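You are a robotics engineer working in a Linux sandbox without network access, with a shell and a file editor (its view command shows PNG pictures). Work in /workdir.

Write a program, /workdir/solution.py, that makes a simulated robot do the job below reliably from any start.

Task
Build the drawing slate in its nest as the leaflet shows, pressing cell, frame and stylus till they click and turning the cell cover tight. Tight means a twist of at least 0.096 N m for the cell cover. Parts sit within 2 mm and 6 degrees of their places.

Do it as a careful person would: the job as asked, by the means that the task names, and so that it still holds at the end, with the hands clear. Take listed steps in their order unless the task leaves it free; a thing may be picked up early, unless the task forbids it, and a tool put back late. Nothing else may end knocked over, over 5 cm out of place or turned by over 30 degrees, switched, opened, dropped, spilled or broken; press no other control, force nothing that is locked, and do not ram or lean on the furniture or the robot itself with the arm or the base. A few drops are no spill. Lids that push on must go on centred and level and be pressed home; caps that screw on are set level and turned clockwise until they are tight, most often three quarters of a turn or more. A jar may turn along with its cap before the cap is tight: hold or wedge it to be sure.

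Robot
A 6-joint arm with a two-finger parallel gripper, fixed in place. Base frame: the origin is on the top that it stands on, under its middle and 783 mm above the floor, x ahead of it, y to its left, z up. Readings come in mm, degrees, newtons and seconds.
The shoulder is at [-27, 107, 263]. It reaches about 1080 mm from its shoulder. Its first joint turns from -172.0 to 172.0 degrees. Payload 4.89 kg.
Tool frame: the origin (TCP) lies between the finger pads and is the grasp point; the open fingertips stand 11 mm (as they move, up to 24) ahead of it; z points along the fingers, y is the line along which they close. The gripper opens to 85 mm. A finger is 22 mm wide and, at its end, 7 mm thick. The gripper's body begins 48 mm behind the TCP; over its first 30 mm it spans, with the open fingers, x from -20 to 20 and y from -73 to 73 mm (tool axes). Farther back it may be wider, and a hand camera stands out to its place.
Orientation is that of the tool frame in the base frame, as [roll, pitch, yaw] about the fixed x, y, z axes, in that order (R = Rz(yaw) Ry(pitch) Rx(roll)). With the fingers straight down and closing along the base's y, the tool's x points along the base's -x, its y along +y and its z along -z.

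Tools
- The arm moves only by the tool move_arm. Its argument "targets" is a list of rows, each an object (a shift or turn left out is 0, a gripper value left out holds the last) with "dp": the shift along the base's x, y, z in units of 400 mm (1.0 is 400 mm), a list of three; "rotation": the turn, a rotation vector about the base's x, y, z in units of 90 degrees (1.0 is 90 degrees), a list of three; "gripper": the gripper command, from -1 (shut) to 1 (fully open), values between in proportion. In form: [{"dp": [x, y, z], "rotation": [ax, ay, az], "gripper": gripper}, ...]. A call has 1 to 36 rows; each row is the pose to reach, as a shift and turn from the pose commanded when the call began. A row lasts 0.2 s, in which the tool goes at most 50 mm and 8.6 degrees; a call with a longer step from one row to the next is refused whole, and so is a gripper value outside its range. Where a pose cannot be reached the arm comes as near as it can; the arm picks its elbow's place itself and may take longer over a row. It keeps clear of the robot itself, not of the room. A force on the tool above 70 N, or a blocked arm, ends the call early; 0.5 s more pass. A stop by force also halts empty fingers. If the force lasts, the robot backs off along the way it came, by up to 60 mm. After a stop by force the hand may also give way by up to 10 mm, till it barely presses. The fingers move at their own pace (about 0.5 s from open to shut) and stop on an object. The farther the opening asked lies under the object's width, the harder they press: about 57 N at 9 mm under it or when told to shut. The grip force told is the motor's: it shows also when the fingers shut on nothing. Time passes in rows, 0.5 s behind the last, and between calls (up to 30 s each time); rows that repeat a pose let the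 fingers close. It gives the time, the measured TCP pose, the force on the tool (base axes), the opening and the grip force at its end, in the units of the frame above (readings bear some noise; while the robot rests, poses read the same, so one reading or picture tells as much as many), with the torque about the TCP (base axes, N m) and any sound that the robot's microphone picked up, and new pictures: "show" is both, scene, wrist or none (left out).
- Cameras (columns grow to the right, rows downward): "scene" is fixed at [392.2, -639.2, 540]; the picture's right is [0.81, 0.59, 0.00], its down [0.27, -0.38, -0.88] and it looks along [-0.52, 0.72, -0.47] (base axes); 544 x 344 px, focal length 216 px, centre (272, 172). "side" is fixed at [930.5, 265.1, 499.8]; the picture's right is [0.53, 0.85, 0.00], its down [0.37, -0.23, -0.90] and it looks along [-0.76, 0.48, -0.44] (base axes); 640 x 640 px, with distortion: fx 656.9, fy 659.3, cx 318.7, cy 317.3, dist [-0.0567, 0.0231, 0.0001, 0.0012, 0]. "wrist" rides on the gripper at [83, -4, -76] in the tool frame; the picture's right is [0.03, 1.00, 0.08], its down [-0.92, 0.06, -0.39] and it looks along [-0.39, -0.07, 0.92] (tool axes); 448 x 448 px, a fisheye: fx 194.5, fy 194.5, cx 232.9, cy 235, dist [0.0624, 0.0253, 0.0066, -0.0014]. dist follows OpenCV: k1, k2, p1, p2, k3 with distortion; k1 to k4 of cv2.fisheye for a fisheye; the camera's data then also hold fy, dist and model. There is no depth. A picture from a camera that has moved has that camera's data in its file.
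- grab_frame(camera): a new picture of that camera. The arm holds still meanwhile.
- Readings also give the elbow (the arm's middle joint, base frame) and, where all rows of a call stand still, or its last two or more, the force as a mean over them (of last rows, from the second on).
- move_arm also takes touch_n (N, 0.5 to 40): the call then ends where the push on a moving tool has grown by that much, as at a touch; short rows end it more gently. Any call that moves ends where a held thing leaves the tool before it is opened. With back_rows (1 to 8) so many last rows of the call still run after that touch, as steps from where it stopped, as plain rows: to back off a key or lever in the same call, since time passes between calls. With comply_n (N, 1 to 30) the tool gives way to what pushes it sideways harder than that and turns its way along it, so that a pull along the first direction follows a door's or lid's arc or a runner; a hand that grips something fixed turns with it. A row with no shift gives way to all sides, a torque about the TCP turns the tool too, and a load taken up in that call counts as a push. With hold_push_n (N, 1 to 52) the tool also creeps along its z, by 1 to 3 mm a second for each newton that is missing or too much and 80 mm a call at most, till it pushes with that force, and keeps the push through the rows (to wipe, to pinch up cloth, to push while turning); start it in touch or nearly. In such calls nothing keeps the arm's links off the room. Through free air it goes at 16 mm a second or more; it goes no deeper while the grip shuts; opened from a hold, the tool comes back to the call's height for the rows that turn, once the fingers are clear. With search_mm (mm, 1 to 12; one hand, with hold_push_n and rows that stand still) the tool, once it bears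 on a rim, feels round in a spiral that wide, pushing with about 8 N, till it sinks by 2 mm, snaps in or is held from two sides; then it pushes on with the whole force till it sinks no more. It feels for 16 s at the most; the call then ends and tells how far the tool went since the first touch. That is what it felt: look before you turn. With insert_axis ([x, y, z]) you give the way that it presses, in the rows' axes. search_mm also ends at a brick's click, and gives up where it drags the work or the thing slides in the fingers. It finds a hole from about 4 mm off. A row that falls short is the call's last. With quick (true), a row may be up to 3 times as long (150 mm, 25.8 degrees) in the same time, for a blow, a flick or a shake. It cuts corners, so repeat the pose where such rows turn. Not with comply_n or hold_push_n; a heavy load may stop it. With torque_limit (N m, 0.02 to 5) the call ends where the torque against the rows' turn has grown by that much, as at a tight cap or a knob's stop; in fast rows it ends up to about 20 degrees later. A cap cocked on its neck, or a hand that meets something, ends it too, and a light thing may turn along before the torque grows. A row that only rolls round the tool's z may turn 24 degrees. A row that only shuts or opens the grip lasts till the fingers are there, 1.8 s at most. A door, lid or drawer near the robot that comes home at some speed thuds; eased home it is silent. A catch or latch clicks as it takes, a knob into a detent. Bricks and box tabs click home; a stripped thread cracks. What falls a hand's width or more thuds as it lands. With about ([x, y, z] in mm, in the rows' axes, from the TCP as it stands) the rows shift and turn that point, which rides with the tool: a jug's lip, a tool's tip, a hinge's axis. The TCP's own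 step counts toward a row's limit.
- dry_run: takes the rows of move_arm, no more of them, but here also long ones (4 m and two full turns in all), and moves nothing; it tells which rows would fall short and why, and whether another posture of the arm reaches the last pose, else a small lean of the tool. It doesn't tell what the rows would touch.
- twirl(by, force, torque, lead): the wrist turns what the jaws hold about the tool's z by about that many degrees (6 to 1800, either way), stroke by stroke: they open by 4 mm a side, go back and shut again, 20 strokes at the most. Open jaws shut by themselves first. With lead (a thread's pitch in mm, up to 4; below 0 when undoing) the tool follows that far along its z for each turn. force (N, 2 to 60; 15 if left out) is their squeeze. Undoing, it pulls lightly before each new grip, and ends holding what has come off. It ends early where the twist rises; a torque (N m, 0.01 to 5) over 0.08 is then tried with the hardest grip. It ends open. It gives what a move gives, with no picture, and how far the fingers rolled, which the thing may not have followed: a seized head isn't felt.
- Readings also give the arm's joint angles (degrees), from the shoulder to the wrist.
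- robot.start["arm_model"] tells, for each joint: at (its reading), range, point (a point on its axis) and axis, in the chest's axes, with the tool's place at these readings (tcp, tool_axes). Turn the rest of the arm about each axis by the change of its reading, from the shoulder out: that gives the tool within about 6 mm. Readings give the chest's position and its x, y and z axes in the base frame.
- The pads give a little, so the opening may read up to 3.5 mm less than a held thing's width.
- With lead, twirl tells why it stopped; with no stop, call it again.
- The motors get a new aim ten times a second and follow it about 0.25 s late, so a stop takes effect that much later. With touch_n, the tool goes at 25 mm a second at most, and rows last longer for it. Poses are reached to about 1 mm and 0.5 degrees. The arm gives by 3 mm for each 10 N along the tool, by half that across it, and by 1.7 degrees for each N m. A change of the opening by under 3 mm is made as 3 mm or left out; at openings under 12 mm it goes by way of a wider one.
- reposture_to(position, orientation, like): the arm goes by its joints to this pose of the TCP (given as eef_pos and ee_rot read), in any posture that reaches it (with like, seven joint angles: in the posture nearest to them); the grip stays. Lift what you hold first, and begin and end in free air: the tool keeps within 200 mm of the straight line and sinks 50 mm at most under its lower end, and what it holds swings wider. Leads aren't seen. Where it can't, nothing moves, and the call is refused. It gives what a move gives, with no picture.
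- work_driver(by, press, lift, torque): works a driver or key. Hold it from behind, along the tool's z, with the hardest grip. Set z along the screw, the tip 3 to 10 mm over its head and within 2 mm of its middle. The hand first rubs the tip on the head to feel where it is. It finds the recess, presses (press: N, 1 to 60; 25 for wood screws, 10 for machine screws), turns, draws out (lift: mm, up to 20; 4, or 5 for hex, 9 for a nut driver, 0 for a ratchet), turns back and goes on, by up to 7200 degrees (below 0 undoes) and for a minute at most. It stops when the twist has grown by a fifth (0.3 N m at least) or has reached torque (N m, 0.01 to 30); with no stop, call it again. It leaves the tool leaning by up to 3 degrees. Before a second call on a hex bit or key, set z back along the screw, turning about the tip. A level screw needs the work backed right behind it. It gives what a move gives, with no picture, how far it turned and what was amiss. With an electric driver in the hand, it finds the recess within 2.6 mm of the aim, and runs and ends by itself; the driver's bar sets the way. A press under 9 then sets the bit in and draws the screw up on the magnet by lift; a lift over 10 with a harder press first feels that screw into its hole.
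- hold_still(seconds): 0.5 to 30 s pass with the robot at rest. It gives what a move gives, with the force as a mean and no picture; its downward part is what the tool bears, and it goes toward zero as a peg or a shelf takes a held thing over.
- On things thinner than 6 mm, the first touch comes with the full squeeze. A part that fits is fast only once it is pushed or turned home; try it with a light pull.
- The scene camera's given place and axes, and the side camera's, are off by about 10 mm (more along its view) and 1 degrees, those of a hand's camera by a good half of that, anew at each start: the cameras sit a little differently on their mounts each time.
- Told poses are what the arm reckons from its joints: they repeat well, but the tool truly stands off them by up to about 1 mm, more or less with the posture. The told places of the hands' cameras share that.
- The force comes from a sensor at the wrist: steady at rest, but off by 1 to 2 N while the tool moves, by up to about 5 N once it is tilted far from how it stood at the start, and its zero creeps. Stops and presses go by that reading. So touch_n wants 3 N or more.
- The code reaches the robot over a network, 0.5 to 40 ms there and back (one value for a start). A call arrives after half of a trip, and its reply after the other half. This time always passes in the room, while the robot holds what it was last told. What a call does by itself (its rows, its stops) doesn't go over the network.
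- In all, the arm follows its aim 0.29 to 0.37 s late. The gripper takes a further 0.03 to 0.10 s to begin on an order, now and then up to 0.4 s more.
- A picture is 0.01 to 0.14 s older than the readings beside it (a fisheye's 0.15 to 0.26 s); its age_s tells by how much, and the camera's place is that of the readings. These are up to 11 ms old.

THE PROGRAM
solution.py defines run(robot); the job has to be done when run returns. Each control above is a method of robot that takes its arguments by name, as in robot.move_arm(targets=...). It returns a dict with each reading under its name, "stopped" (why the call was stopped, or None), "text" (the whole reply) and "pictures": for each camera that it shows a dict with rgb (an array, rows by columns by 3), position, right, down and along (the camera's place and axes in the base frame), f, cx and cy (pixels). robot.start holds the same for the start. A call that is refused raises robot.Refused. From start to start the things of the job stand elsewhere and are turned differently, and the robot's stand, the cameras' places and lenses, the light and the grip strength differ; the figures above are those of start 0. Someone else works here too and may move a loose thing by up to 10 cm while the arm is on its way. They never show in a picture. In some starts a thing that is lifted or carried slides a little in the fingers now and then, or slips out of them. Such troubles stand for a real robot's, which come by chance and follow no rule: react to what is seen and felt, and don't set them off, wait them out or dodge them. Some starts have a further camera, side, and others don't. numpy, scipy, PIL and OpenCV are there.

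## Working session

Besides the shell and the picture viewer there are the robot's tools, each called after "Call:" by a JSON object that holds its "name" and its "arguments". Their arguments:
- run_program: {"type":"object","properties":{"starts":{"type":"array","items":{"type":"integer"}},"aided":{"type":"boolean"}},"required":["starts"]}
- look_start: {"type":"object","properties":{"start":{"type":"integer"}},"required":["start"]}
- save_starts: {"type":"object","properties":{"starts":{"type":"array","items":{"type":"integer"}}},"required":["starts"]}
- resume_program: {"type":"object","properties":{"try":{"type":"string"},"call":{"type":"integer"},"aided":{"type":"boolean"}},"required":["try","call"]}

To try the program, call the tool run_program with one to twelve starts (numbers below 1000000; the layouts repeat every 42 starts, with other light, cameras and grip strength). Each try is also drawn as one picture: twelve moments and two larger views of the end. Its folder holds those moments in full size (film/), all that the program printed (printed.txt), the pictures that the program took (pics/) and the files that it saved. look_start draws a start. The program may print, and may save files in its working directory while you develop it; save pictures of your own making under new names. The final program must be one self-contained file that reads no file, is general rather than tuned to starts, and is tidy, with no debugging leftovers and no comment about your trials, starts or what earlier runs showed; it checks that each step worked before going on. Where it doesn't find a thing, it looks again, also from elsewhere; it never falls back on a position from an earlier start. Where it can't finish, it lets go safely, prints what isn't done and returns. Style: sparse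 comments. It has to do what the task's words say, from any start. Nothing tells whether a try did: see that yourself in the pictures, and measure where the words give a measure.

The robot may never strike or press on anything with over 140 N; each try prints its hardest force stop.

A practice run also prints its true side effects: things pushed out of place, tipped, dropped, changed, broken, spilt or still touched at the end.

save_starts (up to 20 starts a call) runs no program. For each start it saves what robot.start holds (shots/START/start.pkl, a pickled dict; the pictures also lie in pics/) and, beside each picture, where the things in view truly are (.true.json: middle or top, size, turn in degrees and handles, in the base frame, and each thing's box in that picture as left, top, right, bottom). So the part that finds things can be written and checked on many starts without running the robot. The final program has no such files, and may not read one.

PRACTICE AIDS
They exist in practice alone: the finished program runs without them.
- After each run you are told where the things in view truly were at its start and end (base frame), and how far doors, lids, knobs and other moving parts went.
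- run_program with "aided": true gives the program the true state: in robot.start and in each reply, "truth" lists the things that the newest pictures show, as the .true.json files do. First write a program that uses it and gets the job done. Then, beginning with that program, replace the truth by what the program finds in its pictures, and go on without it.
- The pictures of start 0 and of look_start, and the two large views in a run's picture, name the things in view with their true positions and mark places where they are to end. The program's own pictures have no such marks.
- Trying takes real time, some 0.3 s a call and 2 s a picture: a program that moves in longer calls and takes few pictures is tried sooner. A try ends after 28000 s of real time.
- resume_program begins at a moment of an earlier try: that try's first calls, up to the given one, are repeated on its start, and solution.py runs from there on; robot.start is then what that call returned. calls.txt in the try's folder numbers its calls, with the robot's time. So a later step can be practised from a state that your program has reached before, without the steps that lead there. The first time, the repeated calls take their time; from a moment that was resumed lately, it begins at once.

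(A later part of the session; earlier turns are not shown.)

```bash
cd /workdir; mkdir -p dev v; cat > dev/mont.py <<'E'
import cv2,numpy as np,sys
def mont(ims,cols,size=None,labels=None):
    out=[]
    for i,im in enumerate(ims):
        if isinstance(im,str): im=cv2.imread(im)
        if im.ndim==2: im=cv2.cvtColor(im,cv2.COLOR_GRAY2BGR)
        if size: im=cv2.resize(im,size,interpolation=cv2.INTER_AREA if size[0]<im.shape[1] else cv2.INTER_CUBIC)
        im=im.copy()
        if labels: cv2.putText(im,str(labels[i]),(3,16),0,0.55,(0,0,255),2)
        out.append(im)
    h=max(o.shape[0] for o in out);w=max(o.shape[1] for o in out)
    out=[cv2.copyMakeBorder(o,0,h-o.shape[0],0,w-o.shape[1],0) for o in out]
    while len(out)%cols: out.append(np.zeros_like(out[0]))
    return np.vstack([np.hstack(out[i:i+cols]) for i in range(0,len(out),cols)])
E
python3 -c "
import sys;sys.path.insert(0,'dev')
from mont import *
S=[2,3,4,5,6,7,8,9,10,11,12,13]
cv2.imwrite('v/m.png',mont([f'shots/{s}/pics/000_side.png' for s in S],4,(480,480),S))
cv2.imwrite('v/m2.png',mont([f'shots/{s}/pics/000_wrist.png' for s in S],4,None,S))
"
grep -h -o '{"name": "\(slate back\|small parts board\)"[^}]*}' shots/*/pics/*.true.json | head -30; grep -l '"slate back' shots/*/pics/*.true.json
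```

```text
{"name": "slate back", "centre": [615.0, -537.0, 7.0], "size": [141.0, 87.0, 12.0], "yaw": -48.0, "tilt": 0, "foot_top_z": [1.0, 13.0], "box": [338, 220, 407, 262]}
{"name": "slate back", "centre": [615.0, -537.0, 7.0], "size": [141.0, 87.0, 12.0], "yaw": -48.0, "tilt": 0, "foot_top_z": [1.0, 13.0], "box": [339, 296, 404, 347]}
{"name": "slate back", "centre": [615.0, -537.0, 7.0], "size": [141.0, 87.0, 12.0], "yaw": -48.0, "tilt": 0, "foot_top_z": [1.0, 13.0], "box": [50, 207, 103, 272]}
{"name": "slate back", "centre": [-3.0, 783.0, 13.0], "size": [158.0, 97.0, 14.0], "yaw": 88.0, "tilt": 0, "foot_top_z": [6.0, 19.0], "box": [258, 242, 308, 318]}
{"name": "small parts board", "centre": [141.0, 835.0, 4.0], "size": [319.0, 55.0, 13.0], "yaw": 88.0, "tilt": 0, "foot_top_z": [-3.0, 10.0], "box": [197, 221, 250, 344]}
{"name": "slate back", "centre": [-3.0, 783.0, 13.0], "size": [158.0, 97.0, 14.0], "yaw": 88.0, "tilt": 0, "foot_top_z": [6.0, 19.0], "box": [270, 343, 348, 391]}
{"name": "small parts board", "centre": [141.0, 835.0, 4.0], "size": [319.0, 55.0, 13.0], "yaw": 88.0, "tilt": 0, "foot_top_z": [-3.0, 10.0], "box": [205, 374, 372, 460]}
{"name": "slate back", "centre": [-3.0, 783.0, 13.0], "size": [158.0, 97.0, 14.0], "yaw": 88.0, "tilt": 0, "foot_top_z": [6.0, 19.0], "box": [364, 62, 460, 148]}
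{"name": "small parts board", "centre": [141.0, 835.0, 4.0], "size": [319.0, 55.0, 13.0], "yaw": 88.0, "tilt": 0, "foot_top_z": [-3.0, 10.0], "box": [350, 163, 468, 205]}
{"name": "slate back", "centre": [842.0, -49.0, 7.0], "size": [148.0, 91.0, 13.0], "yaw": -6.0, "tilt": 0, "foot_top_z": [0.0, 13.0], "box": [325, 227, 365, 249]}
{"name": "small parts board", "centre": [903.0, -219.0, -1.0], "size": [312.0, 54.0, 14.0], "yaw": -5.0, "tilt": 0, "foot_top_z": [-8.0, 6.0], "box": [356, 239, 421, 276]}
{"name": "slate back", "centre": [842.0, -49.0, 7.0], "size": [148.0, 91.0, 13.0], "yaw": -6.0, "tilt": 0, "foot_top_z": [0.0, 13.0], "box": [218, 328, 311, 376]}
{"name": "small parts board", "centre": [903.0, -219.0, -1.0], "size": [312.0, 54.0, 14.0], "yaw": -5.0, "tilt": 0, "foot_top_z": [-8.0, 6.0], "box": [308, 326, 429, 412]}
{"name": "slate back", "centre": [842.0, -49.0, 7.0], "size": [148.0, 91.0, 13.0], "yaw": -6.0, "tilt": 0, "foot_top_z": [0.0, 13.0], "box": [237, 226, 282, 276]}
{"name": "small parts board", "centre": [903.0, -219.0, -1.0], "size": [312.0, 54.0, 14.0], "yaw": -5.0, "tilt": 0, "foot_top_z": [-8.0, 6.0], "box": [176, 223, 204, 310]}
{"name": "slate back", "centre": [74.0, 772.0, 9.0], "size": [144.0, 89.0, 13.0], "yaw": 82.0, "tilt": 0, "foot_top_z": [3.0, 16.0], "box": [351, 181, 418, 220]}
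{"name": "small parts board", "centre": [223.0, 806.0, 2.0], "size": [319.0, 55.0, 13.0], "yaw": 82.0, "tilt": 0, "foot_top_z": [-5.0, 8.0], "box": [339, 242, 506, 291]}
{"name": "slate back", "centre": [74.0, 772.0, 9.0], "size": [144.0, 89.0, 13.0], "yaw": 82.0, "tilt": 0, "foot_top_z": [3.0, 16.0], "box": [233, 328, 323, 366]}
{"name": "small parts board", "centre": [223.0, 806.0, 2.0], "size": [319.0, 55.0, 13.0], "yaw": 82.0, "tilt": 0, "foot_top_z": [-5.0, 8.0], "box": [296, 327, 424, 403]}
{"name": "slate back", "centre": [74.0, 772.0, 9.0], "size": [144.0, 89.0, 13.0], "yaw": 82.0, "tilt": 0, "foot_top_z": [3.0, 16.0], "box": [289, 108, 389, 190]}
{"name": "small parts board", "centre": [223.0, 806.0, 2.0], "size": [319.0, 55.0, 13.0], "yaw": 82.0, "tilt": 0, "foot_top_z": [-5.0, 8.0], "box": [250, 197, 394, 262]}
{"name": "slate back", "centre": [25.0, 820.0, 8.0], "size": [141.0, 86.0, 12.0], "yaw": 82.0, "tilt": 0, "foot_top_z": [2.0, 14.0], "box": [212, 264, 238, 277]}
{"name": "slate back", "centre": [25.0, 820.0, 8.0], "size": [141.0, 86.0, 12.0], "yaw": 82.0, "tilt": 0, "foot_top_z": [2.0, 14.0], "box": [279, 336, 344, 372]}
{"name": "slate back", "centre": [25.0, 820.0, 8.0], "size": [141.0, 86.0, 12.0], "yaw": 82.0, "tilt": 0, "foot_top_z": [2.0, 14.0], "box": [353, 157, 426, 217]}
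{"name": "slate back", "centre": [125.0, 787.0, 6.0], "size": [149.0, 91.0, 13.0], "yaw": 80.0, "tilt": 0, "foot_top_z": [-1.0, 12.0], "box": [122, 235, 154, 250]}
{"name": "small parts board", "centre": [291.0, 815.0, -2.0], "size": [323.0, 56.0, 13.0], "yaw": 78.0, "tilt": 0, "foot_top_z": [-9.0, 4.0], "box": [159, 226, 190, 254]}
{"name": "slate back", "centre": [125.0, 787.0, 6.0], "size": [149.0, 91.0, 13.0], "yaw": 80.0, "tilt": 0, "foot_top_z": [-1.0, 12.0], "box": [197, 329, 296, 375]}
{"name": "small parts board", "centre": [291.0, 815.0, -2.0], "size": [323.0, 56.0, 13.0], "yaw": 78.0, "tilt": 0, "foot_top_z": [-9.0, 4.0], "box": [268, 332, 413, 420]}
{"name": "slate back", "centre": [125.0, 787.0, 6.0], "size": [149.0, 91.0, 13.0], "yaw": 80.0, "tilt": 0, "foot_top_z": [-1.0, 12.0], "box": [300, 127, 378, 193]}
{"name": "small parts board", "centre": [291.0, 815.0, -2.0], "size": [323.0, 56.0, 13.0], "yaw": 78.0, "tilt": 0, "foot_top_z": [-9.0, 4.0], "box": [267, 204, 381, 258]}
shots/13/pics/000_scene.true.json
shots/13/pics/000_side.true.json
shots/13/pics/000_wrist.true.json
shots/16/pics/000_scene.true.json
shots/16/pics/000_side.true.json
shots/16/pics/000_wrist.true.json
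shots/17/pics/000_scene.true.json
shots/17/pics/000_side.true.json
shots/17/pics/000_wrist.true.json
shots/18/pics/000_scene.true.json
shots/18/pics/000_side.true.json
shots/18/pics/000_wrist.true.json
shots/19/pics/000_scene.true.json
shots/19/pics/000_side.true.json
shots/19/pics/000_wrist.true.json
shots/21/pics/000_scene.true.json
shots/21/pics/000_side.true.json
shots/21/pics/000_wrist.true.json
shots/22/pics/000_scene.true.json
shots/22/pics/000_side.true.json
shots/22/pics/000_wrist.true.json
shots/25/pics/000_scene.true.json
shots/25/pics/000_side.true.json
shots/25/pics/000_wrist.true.json
shots/27/pics/000_scene.true.json
shots/27/pics/000_side.true.json
shots/27/pics/000_wrist.true.json
shots/29/pics/000_scene.true.json
shots/29/pics/000_side.true.json
shots/29/pics/000_wrist.true.json
shots/3/pics/000_scene.true.json
shots/3/pics/000_side.true.json
shots/3/pics/000_wrist.true.json
shots/38/pics/000_scene.true.json
shots/38/pics/000_side.true.json
shots/38/pics/000_wrist.true.json
shots/42/pics/000_scene.true.json
shots/42/pics/000_side.true.json
shots/42/pics/000_wrist.true.json
shots/5/pics/000_scene.true.json
shots/5/pics/000_side.true.json
shots/5/pics/000_wrist.true.json
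shots/6/pics/000_scene.true.json
shots/6/pics/000_side.true.json
shots/6/pics/000_wrist.true.json
shots/8/pics/000_scene.true.json
shots/8/pics/000_side.true.json
shots/8/pics/000_wrist.true.json
```

View /workdir/v/m.png

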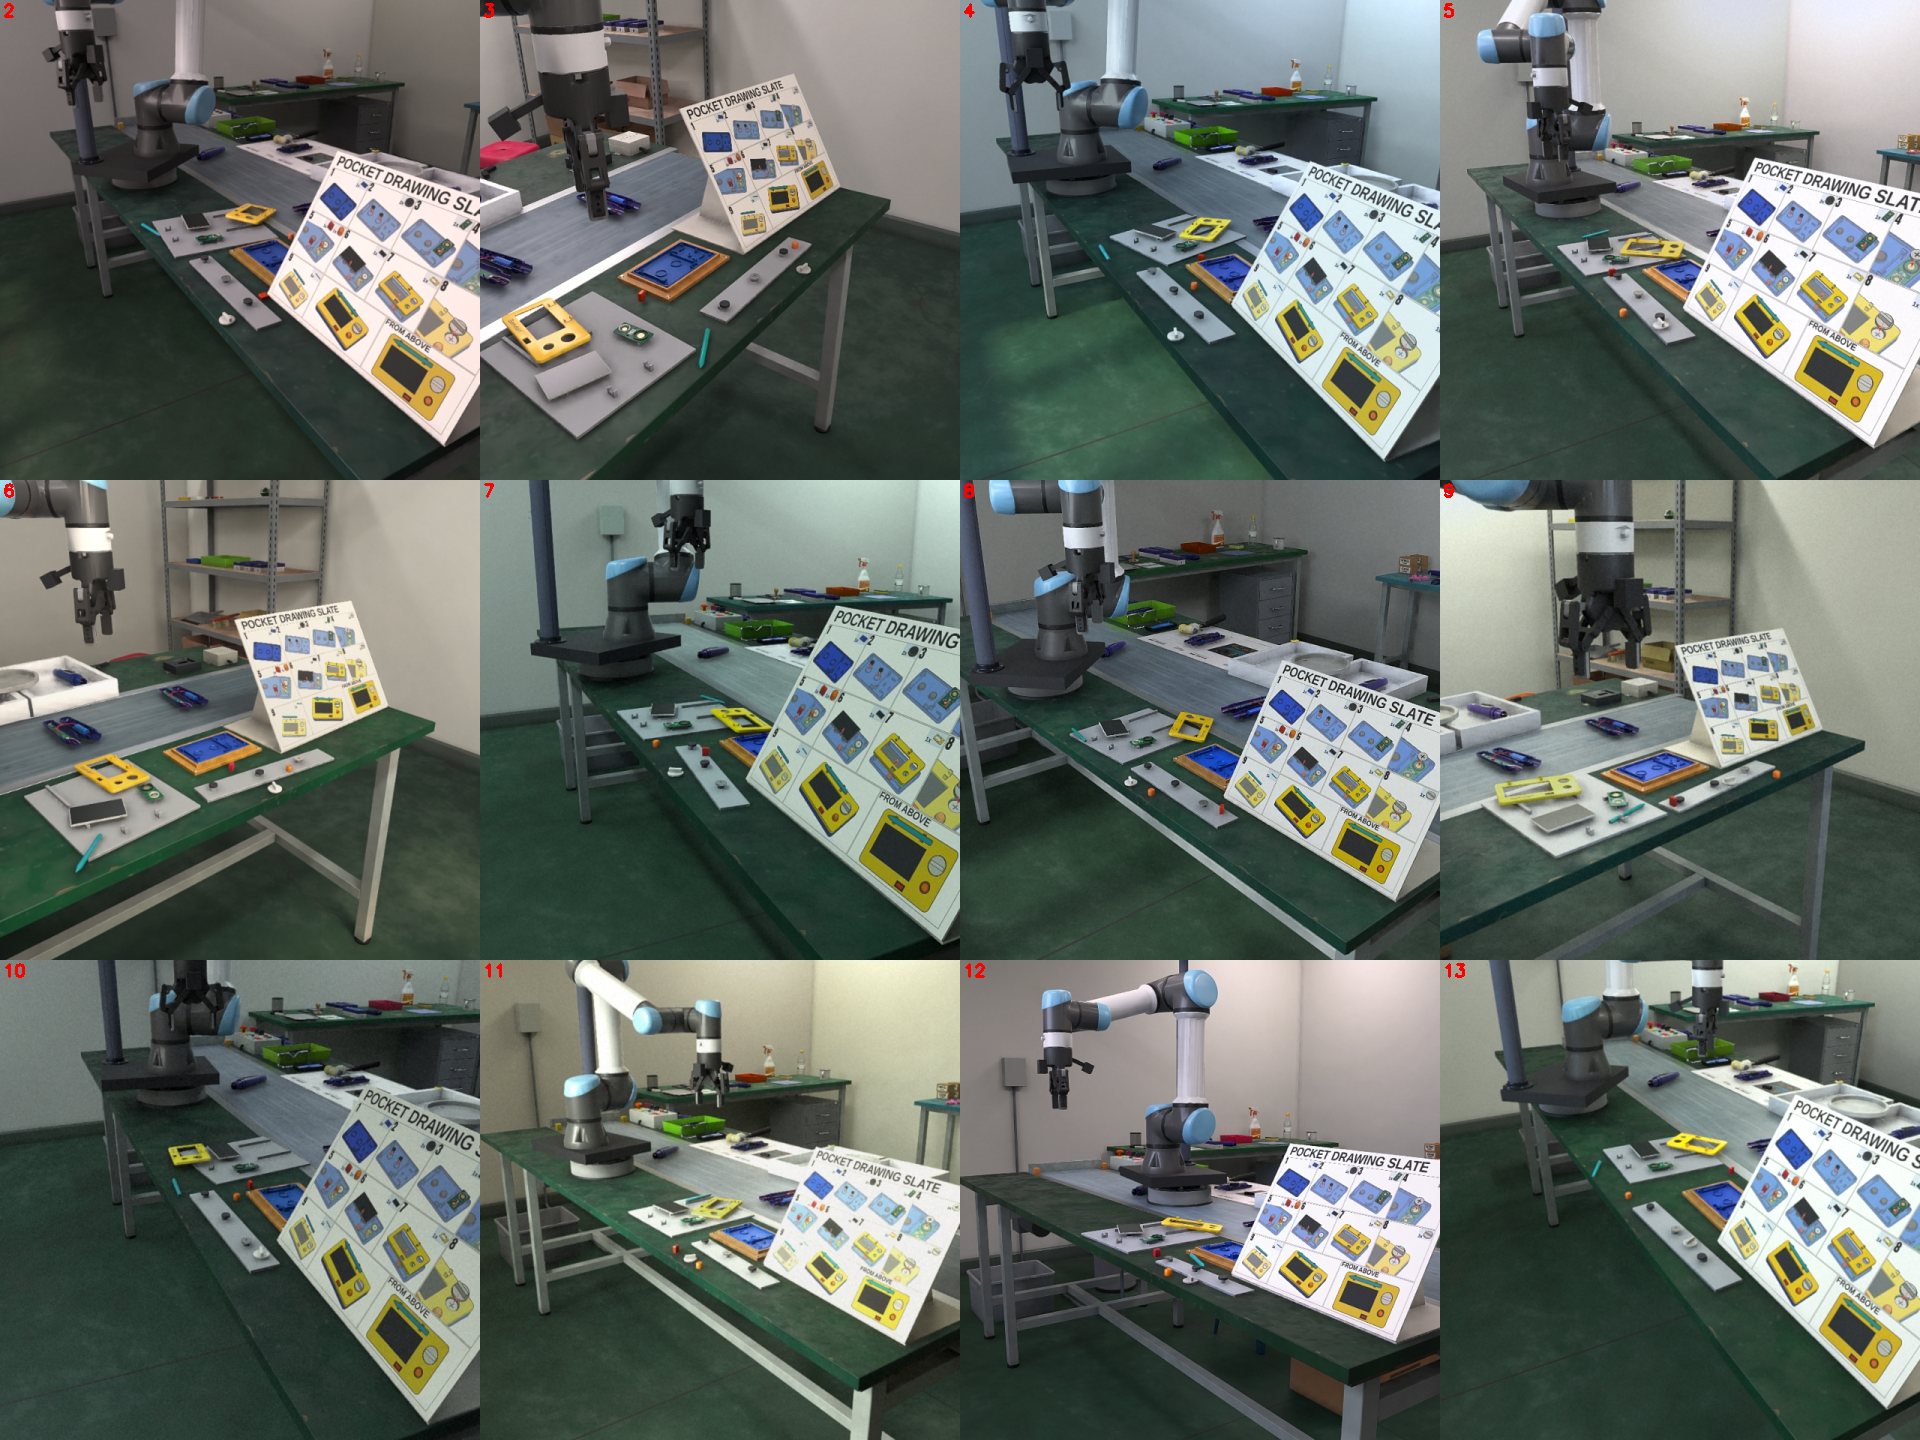

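View /workdir/v/m2.png

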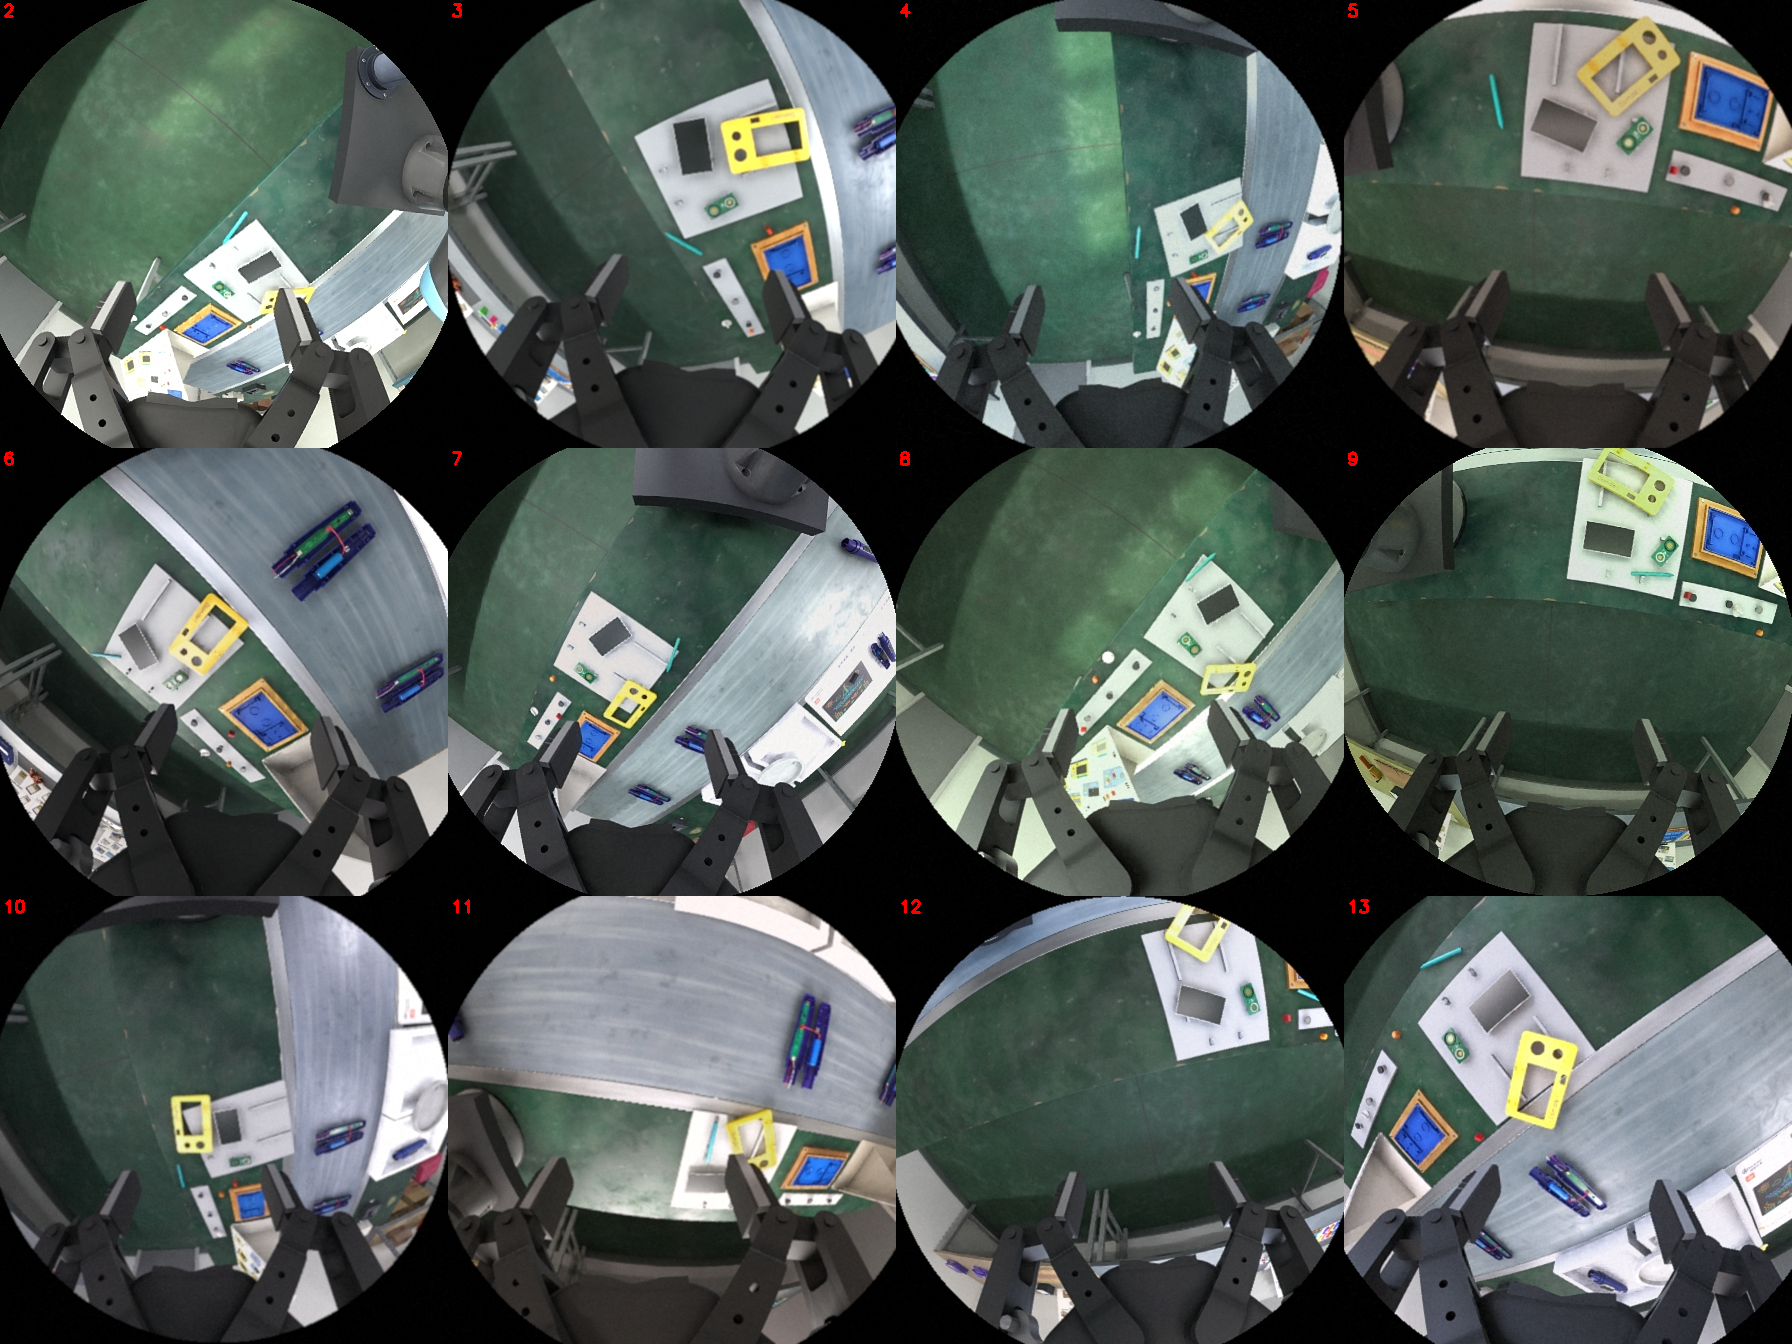

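```bash
cd /workdir; cat > dev/base0.py <<'E'
import numpy as np, cv2, pickle, json, time
from scipy.spatial.transform import Rotation as Rot

def rpy(a): return Rot.from_euler('xyz', a, degrees=True).as_matrix()
def down(yaw):
    return Rot.from_euler('z', yaw, degrees=True).as_matrix() @ np.diag([-1., 1, -1])

class Arm:
    def __init__(s, robot):
        s.r = robot; s.last = robot.start
        s.p = np.array(s.last['eef_pos'], float); s.R = rpy(s.last['ee_rot']); s.g = 1.0
        s.log=[]
    def rows(s, path, step=45., ang=8.):
        out = []; p0, R0 = s.p, s.R; p, R = p0, R0
        for q, Q in path:
            q = np.array(q, float)
            rv = Rot.from_matrix(Q @ R.T).as_rotvec()
            n = max(1, int(np.ceil(max(np.linalg.norm(q - p) / step, np.degrees(np.linalg.norm(rv)) / ang))))
            for i in range(1, n + 1):
                out.append((p + (q - p) * i / n, Rot.from_rotvec(rv * i / n).as_matrix() @ R))
            p, R = q, Q
        return out
    def go(s, p=None, R=None, g=None, step=45., ang=8., hold=0, **kw):
        p = s.p if p is None else np.array(p, float); R = s.R if R is None else R
        rows = s.rows([(p, R)], step, ang)
        rows += [rows[-1]] * hold
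        while rows:
            part, rows = rows[:36], rows[36:]
            t = [dict(dp=list((q - s.p) / 400), rotation=list(Rot.from_matrix(Q @ s.R.T).as_rotvec(degrees=True) / 90)) for q, Q in part]
            if g is not None:
                for x in t: x['gripper'] = g
            k = dict(kw)
            if rows: k.pop('show', None)
            s.last = s.r.move_arm(targets=t, **k)
            s.p, s.R = part[-1]
            if s.last['stopped']:
                print('STOP', s.last['text'])
                s.p = np.array(s.last['eef_pos'], float); s.R = rpy(s.last['ee_rot'])
                break
        return s.last
    def shot(s,tag=''):
        r=s.r.grab_frame(camera='wrist')
        s.log.append(dict(tag=tag,pic=r['pictures']['wrist'],p=s.last['eef_pos'],rot=s.last['ee_rot'],gap=s.last['finger_gap'],truth=r.get('truth'),cmd=(s.p,s.R),r={k:v for k,v in r.items() if k!='pictures'}))
        return r
E
cat dev/base0.py > solution.py; cat >> solution.py <<'E'
def run(robot):
    a=Arm(robot)
    print(robot.start.keys(), [x for x in dir(robot) if not x.startswith('_')])
    T={}
    for t in robot.start['truth']:
        T.setdefault(t['name'],t)
    R=down(90)
    r=a.go([200,600,250],R); print(r['text']); print(r.keys())
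    r=a.shot('over'); print(r['text']); print(r.keys()); print(r.get('truth'))
    for t in r['truth']: T.setdefault(t['name'],t)
    back=np.array([160,720,10.])
    if 'slate back' in T: back=np.array(T['slate back']['centre'])
    def look(c,h,tag,yaw=90):
        R=down(yaw)
        p=np.array([c[0],c[1],c[2]+h])-R[:,0]*55
        a.go([a.p[0],a.p[1],max(a.p[2],80)]); a.go([p[0],p[1],max(p[2],80)],R); r=a.go(p,R,hold=1); print(tag,p,r['eef_pos'],r['ee_rot'],r['time'],r['joint angles'])
        a.shot(tag)
    for n in ['slate frame','screen panel','slate circuit board','stylus','lock slider','round magnet','coin cell','erase key','cell cover']:
        look(T[n]['centre'],40,n)
    look(back,40,'back',0)
    look(back,80,'back',0)
    pickle.dump(a.log,open('log.pkl','wb'))
E
```

```text
(no output)
```

Call:
{"name": "run_program", "arguments": {"starts": [0], "aided": true}}

```text
start 0: the program ran to its end; ended at 43 s after 46 calls; force stops 0; side effects: none; picture: runs/005_start0/film.png
truly, at the start (base frame, mm): round magnet middle [321.0, 643.0, 13.0], turned -79.0 degrees; round magnet middle [302.0, 838.0, 13.0], turned -101.0 degrees; slate circuit board middle [272.0, 504.0, 13.0], turned 92.0 degrees; erase key middle [242.0, 746.0, 3.0], turned -138.0 degrees; lock slider middle [256.0, 639.0, 6.0], turned 97.0 degrees; screen panel middle [267.0, 394.0, 13.0], turned -97.0 degrees; coin cell middle [310.0, 737.0, 12.0], turned -89.0 degrees; slate frame middle [83.0, 487.0, 11.0], turned -97.0 degrees; cell cover middle [315.0, 877.0, 10.0], turned -15.0 degrees; stylus middle [394.0, 484.0, 1.0], turned 111.0 degrees; slate parts board middle [235.0, 437.0, 6.0], turned 91.0 degrees
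truly, at the end (base frame, mm): round magnet middle [321.0, 643.0, 13.0], turned -79.0 degrees; round magnet middle [302.0, 838.0, 13.0], turned -101.0 degrees; slate circuit board middle [272.0, 504.0, 13.0], turned 92.0 degrees; erase key middle [242.0, 746.0, 3.0], turned -138.0 degrees; lock slider middle [256.0, 639.0, 6.0], turned 97.0 degrees; screen panel middle [267.0, 394.0, 13.0], turned -97.0 degrees; coin cell middle [310.0, 737.0, 12.0], turned -89.0 degrees; slate frame middle [83.0, 487.0, 11.0], turned -97.0 degrees; cell cover middle [315.0, 877.0, 10.0], turned -15.0 degrees; stylus middle [394.0, 484.0, 1.0], turned 111.0 degrees; slate back middle [155.0, 695.0, 12.0], turned 97.0 degrees; small parts board middle [309.0, 764.0, 4.0], turned 95.0 degrees; slate parts board middle [235.0, 437.0, 6.0], turned 91.0 degrees; battery middle [-93.0, 482.0, 7.0], turned -79.0 degrees; toy handle number two middle [-104.0, 480.0, 3.0], turned -79.0 degrees; front shell middle [-94.0, 437.0, 7.0], turned 99.0 degrees
0, 11.0], 'size': [151.0, 92.0, 13.0], 'yaw': -97.0, 'tilt': 9, 'foot_top_z': [-4.0, 25.0]}, {'name': 'cell cover', 'centre': [315.0, 877.0, 10.0], 'size': [29.0, 28.0, 14.0], 'yaw': -15.0, 'tilt': 0, 'foot_top_z': [3.0, 17.0]}, {'name': 'stylus', 'centre': [394.0, 484.0, 1.0], 'size': [95.0, 8.0, 8.0], 'yaw': 111.0, 'tilt': 75, 'foot_top_z': [-4.0, 6.0]}, {'name': 'slate back', 'centre': [155.0, 695.0, 12.0], 'size': [151.0, 92.0, 13.0], 'yaw': 97.0, 'tilt': 0, 'foot_top_z': [5.0, 18.0]}, {'name': 'slate parts board', 'centre': [235.0, 437.0, 6.0], 'size': [231.0, 261.0, 18.0], 'yaw': 91.0, 'tilt': 0, 'foot_top_z': [-3.0, 15.0]}, {'name': 'small parts board', 'centre': [309.0, 764.0, 4.0], 'size': [304.0, 53.0, 14.0], 'yaw': 95.0, 'tilt': 0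, 'foot_top_z': [-3.0, 11.0]}, {'name': 'battery', 'centre': [-93.0, 482.0, 7.0], 'size': [13.0, 49.0, 13.0], 'yaw': -79.0, 'tilt': 2, 'foot_top_z': [-1.0, 14.0]}, {'name': 'toy handle number two', 'centre': [-104.0, 480.0, 3.0], 'size': [36.0, 167.0, 18.0], 'yaw': -79.0, 'tilt': 2, 'foot_top_z': [-9.0, 16.0]}, {'name': 'front shell', 'centre': [-94.0, 437.0, 7.0], 'size': [36.0, 175.0, 22.0], 'yaw': 99.0, 'tilt': 177, 'foot_top_z': [-8.0, 22.0]}]
slate frame [ 83. 542.  51.] [83.1, 541.8, 50.6] [179.9, -0.2, -89.9] 6.7 [73.2, 31.2, 0.0, 117.1, 148.1, 89.9, -16.8]
screen panel [267. 449.  53.] [266.6, 448.7, 52.9] [179.9, 0.0, -89.9] 10.3 [49.5, 27.0, 0.0, 125.2, 152.1, 89.9, -40.6]
slate circuit board [272. 559.  53.] [271.9, 559.3, 53.2] [179.9, 0.0, -89.9] 13.6 [56.3, 35.6, 0.0, 107.5, 143.0, 89.9, -33.8]
stylus [394. 539.  41.] [394.0, 538.6, 40.9] [179.9, 0.0, -89.9] 16.8 [46.0, 40.1, 0.0, 101.1, 141.1, 89.9, -44.1]
lock slider [256. 694.  46.] [256.0, 694.1, 46.4] [179.9, 0.0, -89.9] 22.2 [63.5, 47.9, 0.0, 83.6, 131.5, 89.9, -26.6]
round magnet [321. 698.  53.] [321.2, 698.1, 53.2] [179.9, 0.0, -89.9] 25.3 [59.1, 49.8, 0.0, 78.3, 128.1, 89.9, -31.0]
coin cell [310. 792.  52.] [310.0, 792.1, 52.0] [179.9, 0.0, -89.9] 28.5 [63.2, 60.6, 0.0, 56.3, 116.9, 89.9, -26.9]
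erase key [242. 801.  43.] [242.3, 800.9, 43.5] [179.3, 0.1, -89.9] 31.5 [67.6, 59.9, 0.0, 59.0, 118.8, 89.4, -22.5]
cell cover [315. 932.  50.] [295.2, 895.0, 49.9] [-180.0, 0.1, -89.9] 34.8 [66.9, 84.8, 0.0, 6.7, 91.5, 89.9, -23.2]
back [210. 695.  52.] [190.1, 658.1, 52.0] [180.0, 0.4, -179.9] 39.9 [67.5, 42.3, 0.0, 94.0, 136.5, 90.4, 67.4]
back [210. 695.  92.] [189.9, 657.7, 92.1] [180.0, 0.4, -179.9] 42.7 [67.4, 38.5, 0.0, 93.4, 132.1, 90.4, 67.4]
```

```bash
cd /workdir; ls runs/005_start0 runs/005_start0/pics runs/005_start0/film; head -c 2500 runs/005_start0/printed.txt; echo; head -20 runs/005_start0/calls.txt; python3 -c "
import sys;sys.path.insert(0,'dev')
from mont import *
import pickle
L=pickle.load(open('runs/005_start0/log.pkl','rb'))
cv2.imwrite('v/m.png',mont([l['pic']['rgb'][:,:,::-1] for l in L],4,None,[l['tag'] for l in L]))
for s in range(42):
    d=pickle.load(open(f'shots/{s}/start.pkl','rb'));print(s,d['arm_model']['point'][0],d['chest position'],d['arm_model']['range'][0],d['arm_model']['range'][-1],end='; ')
"
```

```text
runs/005_start0:
calls.txt
film
film.png
log.pkl
pics
printed.txt
solution.py

runs/005_start0/film:
00_0s.png
01_6s.png
02_6s.png
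03_11s.png
04_17s.png
05_22s.png
06_22s.png
07_27s.png
08_34s.png
09_39s.png
10_39s.png
11_43s.png

runs/005_start0/pics:
000_scene.json
000_scene.png
000_side.json
000_side.png
000_wrist.json
000_wrist.png
002_wrist.json
002_wrist.png
007_wrist.json
007_wrist.png
011_wrist.json
011_wrist.png
016_wrist.json
016_wrist.png
021_wrist.json
021_wrist.png
026_wrist.json
026_wrist.png
030_wrist.json
030_wrist.png
035_wrist.json
035_wrist.png
039_wrist.json
039_wrist.png
044_wrist.json
044_wrist.png
049_wrist.json
049_wrist.png
053_wrist.json
053_wrist.png
dict_keys(['stopped', 'text', 'time', 'eef_pos', 'ee_rot', 'ft_force', 'moment', 'finger_gap', 'grasp_force', 'joint angles', 'elbow', 'chest position', 'chest axes', 'truth', 'pictures', 'arm_model']) ['Refused', 'start']
time: 3.1
eef_pos: [200.0, 600.2, 249.8]
ee_rot: [179.9, -0.2, -89.8]
ft_force: [0.1, 0.1, -0.3]
moment: [0.0, 0.02, -0.01]
finger_gap: 85.1
grasp_force: 0.0
joint angles: [64.3, 20.5, 0.0, 95.0, 115.3, 90.0, -25.9]
elbow: [118.0, 137.0, 661.0]
joints allow a turn about the tool's z of: [200.0, -150.0]
chest position: [-0.0, -0.1, 263.0]
chest axes: [[1.0, 0.0, 0.0], [0.0, 1.0, 0.0], [0.0, 0.0, 1.0]]
dict_keys(['stopped', 'text', 'time', 'eef_pos', 'ee_rot', 'ft_force', 'moment', 'finger_gap', 'grasp_force', 'joint angles', 'elbow', "joints allow a turn about the tool's z of", 'chest position', 'chest axes', 'truth', 'pictures'])
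taken
dict_keys(['stopped', 'text', 'taken', 'truth', 'pictures'])
[{'name': 'round magnet', 'centre': [321.0, 643.0, 13.0], 'size': [18.0, 18.0, 5.0], 'yaw': -79.0, 'tilt': 0, 'foot_top_z': [11.0, 16.0]}, {'name': 'round magnet', 'centre': [302.0, 838.0, 13.0], 'size': [18.0, 18.0, 5.0], 'yaw': -101.0, 'tilt': 0, 'foot_top_z': [11.0, 16.0]}, {'name': 'slate circuit board', 'centre': [272.0, 504.0, 13.0], 'size': [30.0, 62.0, 5.0], 'yaw': 92.0, 'tilt': 0, 'foot_top_z': [11.0, 16.0]}, {'name': 'erase key', 'centre': [242.0, 746.0, 3.0], 'size': [14.0, 14.0, 13.0], 'yaw': -138.0, 'tilt': 0, 'foot_top_z': [-3.0, 10.0]}, {'name': 'lock slider', 'centre': [256.0, 639.0, 6.0], 'size': [14.0, 7.0, 17.0], 'yaw': 97.0, 'tilt': 0, 'foot_top_z': [-3.0, 14.0]}, {'name': 'screen panel', 'centre': [267.0, 394.0, 13.0], 'size': [97.0, 58.0, 4.0], 'yaw': -97.0, 'tilt': 0, 'foot_top_z': [11.0, 15.0]}, {'name': 'coin cell', 'centre': [310.0, 737.0, 12.0], 'size': [20.0, 20.0, 3.0], 'yaw': -89.0, 'tilt': 0, 'foot_top_z': [11.0, 14.0]}, {'name': 'slate frame', 'centre': [83.0, 487.0, 11.0], 'size': [151.0, 92.0, 13.0], 'yaw': -97.0, 'tilt': 9, 'foot_top_z': [-4.0, 25.0]}, {'name': 'cell cover', 'centre': [315.0, 877.0, 10.0], 'size': [29.0, 28.0, 14.0], 'yaw': -15.0, 'tilt': 0, 'foot_top_z': [3.0, 17.0]}, {'name': 'stylus', 'centre': [394.0, 484.0, 1.0], 'size': [95.0, 8.0, 8.0], 'yaw': 111.0, 'tilt': 75, 'foot_top_z': [-4.0, 6.0]}, {'name': 'slate back', 'centre': [155.0, 695.0, 12.0], 'size': [151.0, 92.0, 13.0], 'yaw': 97.0, 'tilt': 0, 'foot_top_z': [5.0, 18.0]}, {'name': 'slate parts board', 'centre': [235.0, 437.0, 6.0], 'size
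1 3.1 s move_arm
2 3.1 s grab_frame
3 4.0 s move_arm
4 5.7 s move_arm
5 6.7 s move_arm
6 6.7 s grab_frame
7 7.6 s move_arm
8 9.3 s move_arm
9 10.3 s move_arm
10 10.4 s grab_frame
11 11.2 s move_arm
12 12.5 s move_arm
13 13.6 s move_arm
14 13.6 s grab_frame
15 14.4 s move_arm
16 15.7 s move_arm
17 16.8 s move_arm
18 16.8 s grab_frame
19 17.7 s move_arm
20 20.3 s move_arm
0 [60.0, 0.0, 0.0] [-0.0, -0.1, 263.0] [-170.0, 170.0] [-175.0, 175.0]; 1 [60.0, 0.0, 0.0] [0.1, 0.1, 263.0] [-170.0, 170.0] [-175.0, 175.0]; 2 [60.0, 0.0, 0.0] [-0.0, 0.1, 263.1] [-170.0, 170.0] [-175.0, 175.0]; 3 [60.0, 0.0, 0.0] [-0.1, -0.0, 263.2] [-170.0, 170.0] [-175.0, 175.0]; 4 [60.0, 0.0, 0.0] [-0.2, 0.1, 263.2] [-170.0, 170.0] [-175.0, 175.0]; 5 [60.0, 0.0, 0.0] [0.0, 0.0, 262.8] [-170.0, 170.0] [-175.0, 175.0]; 6 [60.0, 0.0, 0.0] [0.1, -0.2, 262.8] [-170.0, 170.0] [-175.0, 175.0]; 7 [60.0, 0.0, 0.0] [0.1, 0.0, 263.1] [-170.0, 170.0] [-175.0, 175.0]; 8 [60.0, 0.0, 0.0] [-0.0, 0.1, 262.9] [-170.0, 170.0] [-175.0, 175.0]; 9 [60.0, 0.0, 0.0] [-0.2, 0.0, 263.1] [-170.0, 170.0] [-175.0, 175.0]; 10 [60.0, 0.0, 0.0] [0.0, -0.1, 262.9] [-170.0, 170.0] [-175.0, 175.0]; 11 [60.0, 0.0, 0.0] [-0.0, -0.1, 263.0] [-170.0, 170.0] [-175.0, 175.0]; 12 [60.0, 0.0, 0.0] [0.1, 0.0, 262.9] [-170.0, 170.0] [-175.0, 175.0]; 13 [60.0, 0.0, 0.0] [0.0, 0.0, 263.2] [-170.0, 170.0] [-175.0, 175.0]; 14 [60.0, 0.0, 0.0] [0.1, -0.0, 263.1] [-170.0, 170.0] [-175.0, 175.0]; 15 [60.0, 0.0, 0.0] [-0.2, -0.0, 263.0] [-170.0, 170.0] [-175.0, 175.0]; 16 [60.0, 0.0, 0.0] [-0.1, -0.0, 263.0] [-170.0, 170.0] [-175.0, 175.0]; 17 [60.0, 0.0, 0.0] [0.0, -0.0, 263.0] [-170.0, 170.0] [-175.0, 175.0]; 18 [60.0, 0.0, 0.0] [0.1, -0.2, 262.9] [-170.0, 170.0] [-175.0, 175.0]; 19 [60.0, 0.0, 0.0] [-0.0, -0.1, 263.1] [-170.0, 170.0] [-175.0, 175.0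]; 20 [60.0, 0.0, 0.0] [0.0, 0.1, 263.0] [-170.0, 170.0] [-175.0, 175.0]; 21 [60.0, 0.0, 0.0] [0.0, 0.0, 263.2] [-170.0, 170.0] [-175.0, 175.0]; 22 [60.0, 0.0, 0.0] [0.0, -0.1, 263.0] [-170.0, 170.0] [-175.0, 175.0]; 23 [60.0, 0.0, 0.0] [0.0, 0.1, 263.1] [-170.0, 170.0] [-175.0, 175.0]; 24 [60.0, 0.0, 0.0] [-0.0, 0.0, 263.0] [-170.0, 170.0] [-175.0, 175.0]; 25 [60.0, 0.0, 0.0] [0.0, -0.0, 263.1] [-170.0, 170.0] [-175.0, 175.0]; 26 [60.0, 0.0, 0.0] [-0.1, 0.1, 263.0] [-170.0, 170.0] [-175.0, 175.0]; 27 [60.0, 0.0, 0.0] [0.0, 0.1, 263.0] [-170.0, 170.0] [-175.0, 175.0]; 28 [60.0, 0.0, 0.0] [0.0, 0.1, 263.1] [-170.0, 170.0] [-175.0, 175.0]; 29 [60.0, 0.0, 0.0] [-0.1, -0.2, 263.0] [-170.0, 170.0] [-175.0, 175.0]; 30 [60.0, 0.0, 0.0] [0.1, 0.1, 262.8] [-170.0, 170.0] [-175.0, 175.0]; 31 [60.0, 0.0, 0.0] [-0.0, 0.1, 263.0] [-170.0, 170.0] [-175.0, 175.0]; 32 [60.0, 0.0, 0.0] [-0.0, -0.1, 263.1] [-170.0, 170.0] [-175.0, 175.0]; 33 [60.0, 0.0, 0.0] [0.0, -0.2, 263.1] [-170.0, 170.0] [-175.0, 175.0]; 34 [60.0, 0.0, 0.0] [-0.1, -0.2, 263.1] [-170.0, 170.0] [-175.0, 175.0]; 35 [60.0, 0.0, 0.0] [-0.2, 0.0, 263.2] [-170.0, 170.0] [-175.0, 175.0]; 36 [60.0, 0.0, 0.0] [-0.1, -0.0, 263.0] [-170.0, 170.0] [-175.0, 175.0]; 37 [60.0, 0.0, 0.0] [0.1, -0.1, 262.8] [-170.0, 170.0] [-175.0, 175.0]; 38 [60.0, 0.0, 0.0] [0.1, -0.1, 263.0] [-170.0, 170.0] [-175.0, 175.0]; 39 [60.0, 0.0, 0.0] [0.0, 0.0, 262.9] [-170.0, 170.0] [-175.0, 175.0]; 40 [60.0, 0.0, 0.0] [-0.1, -0.1, 262.9] [-170.0, 170.0] [-175.0, 175.0]; 41 [60.0, 0.0, 0.0] [-0.1, 0.1, 263.0] [-170.0, 170.0] [-175.0, 175.0]; 
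```

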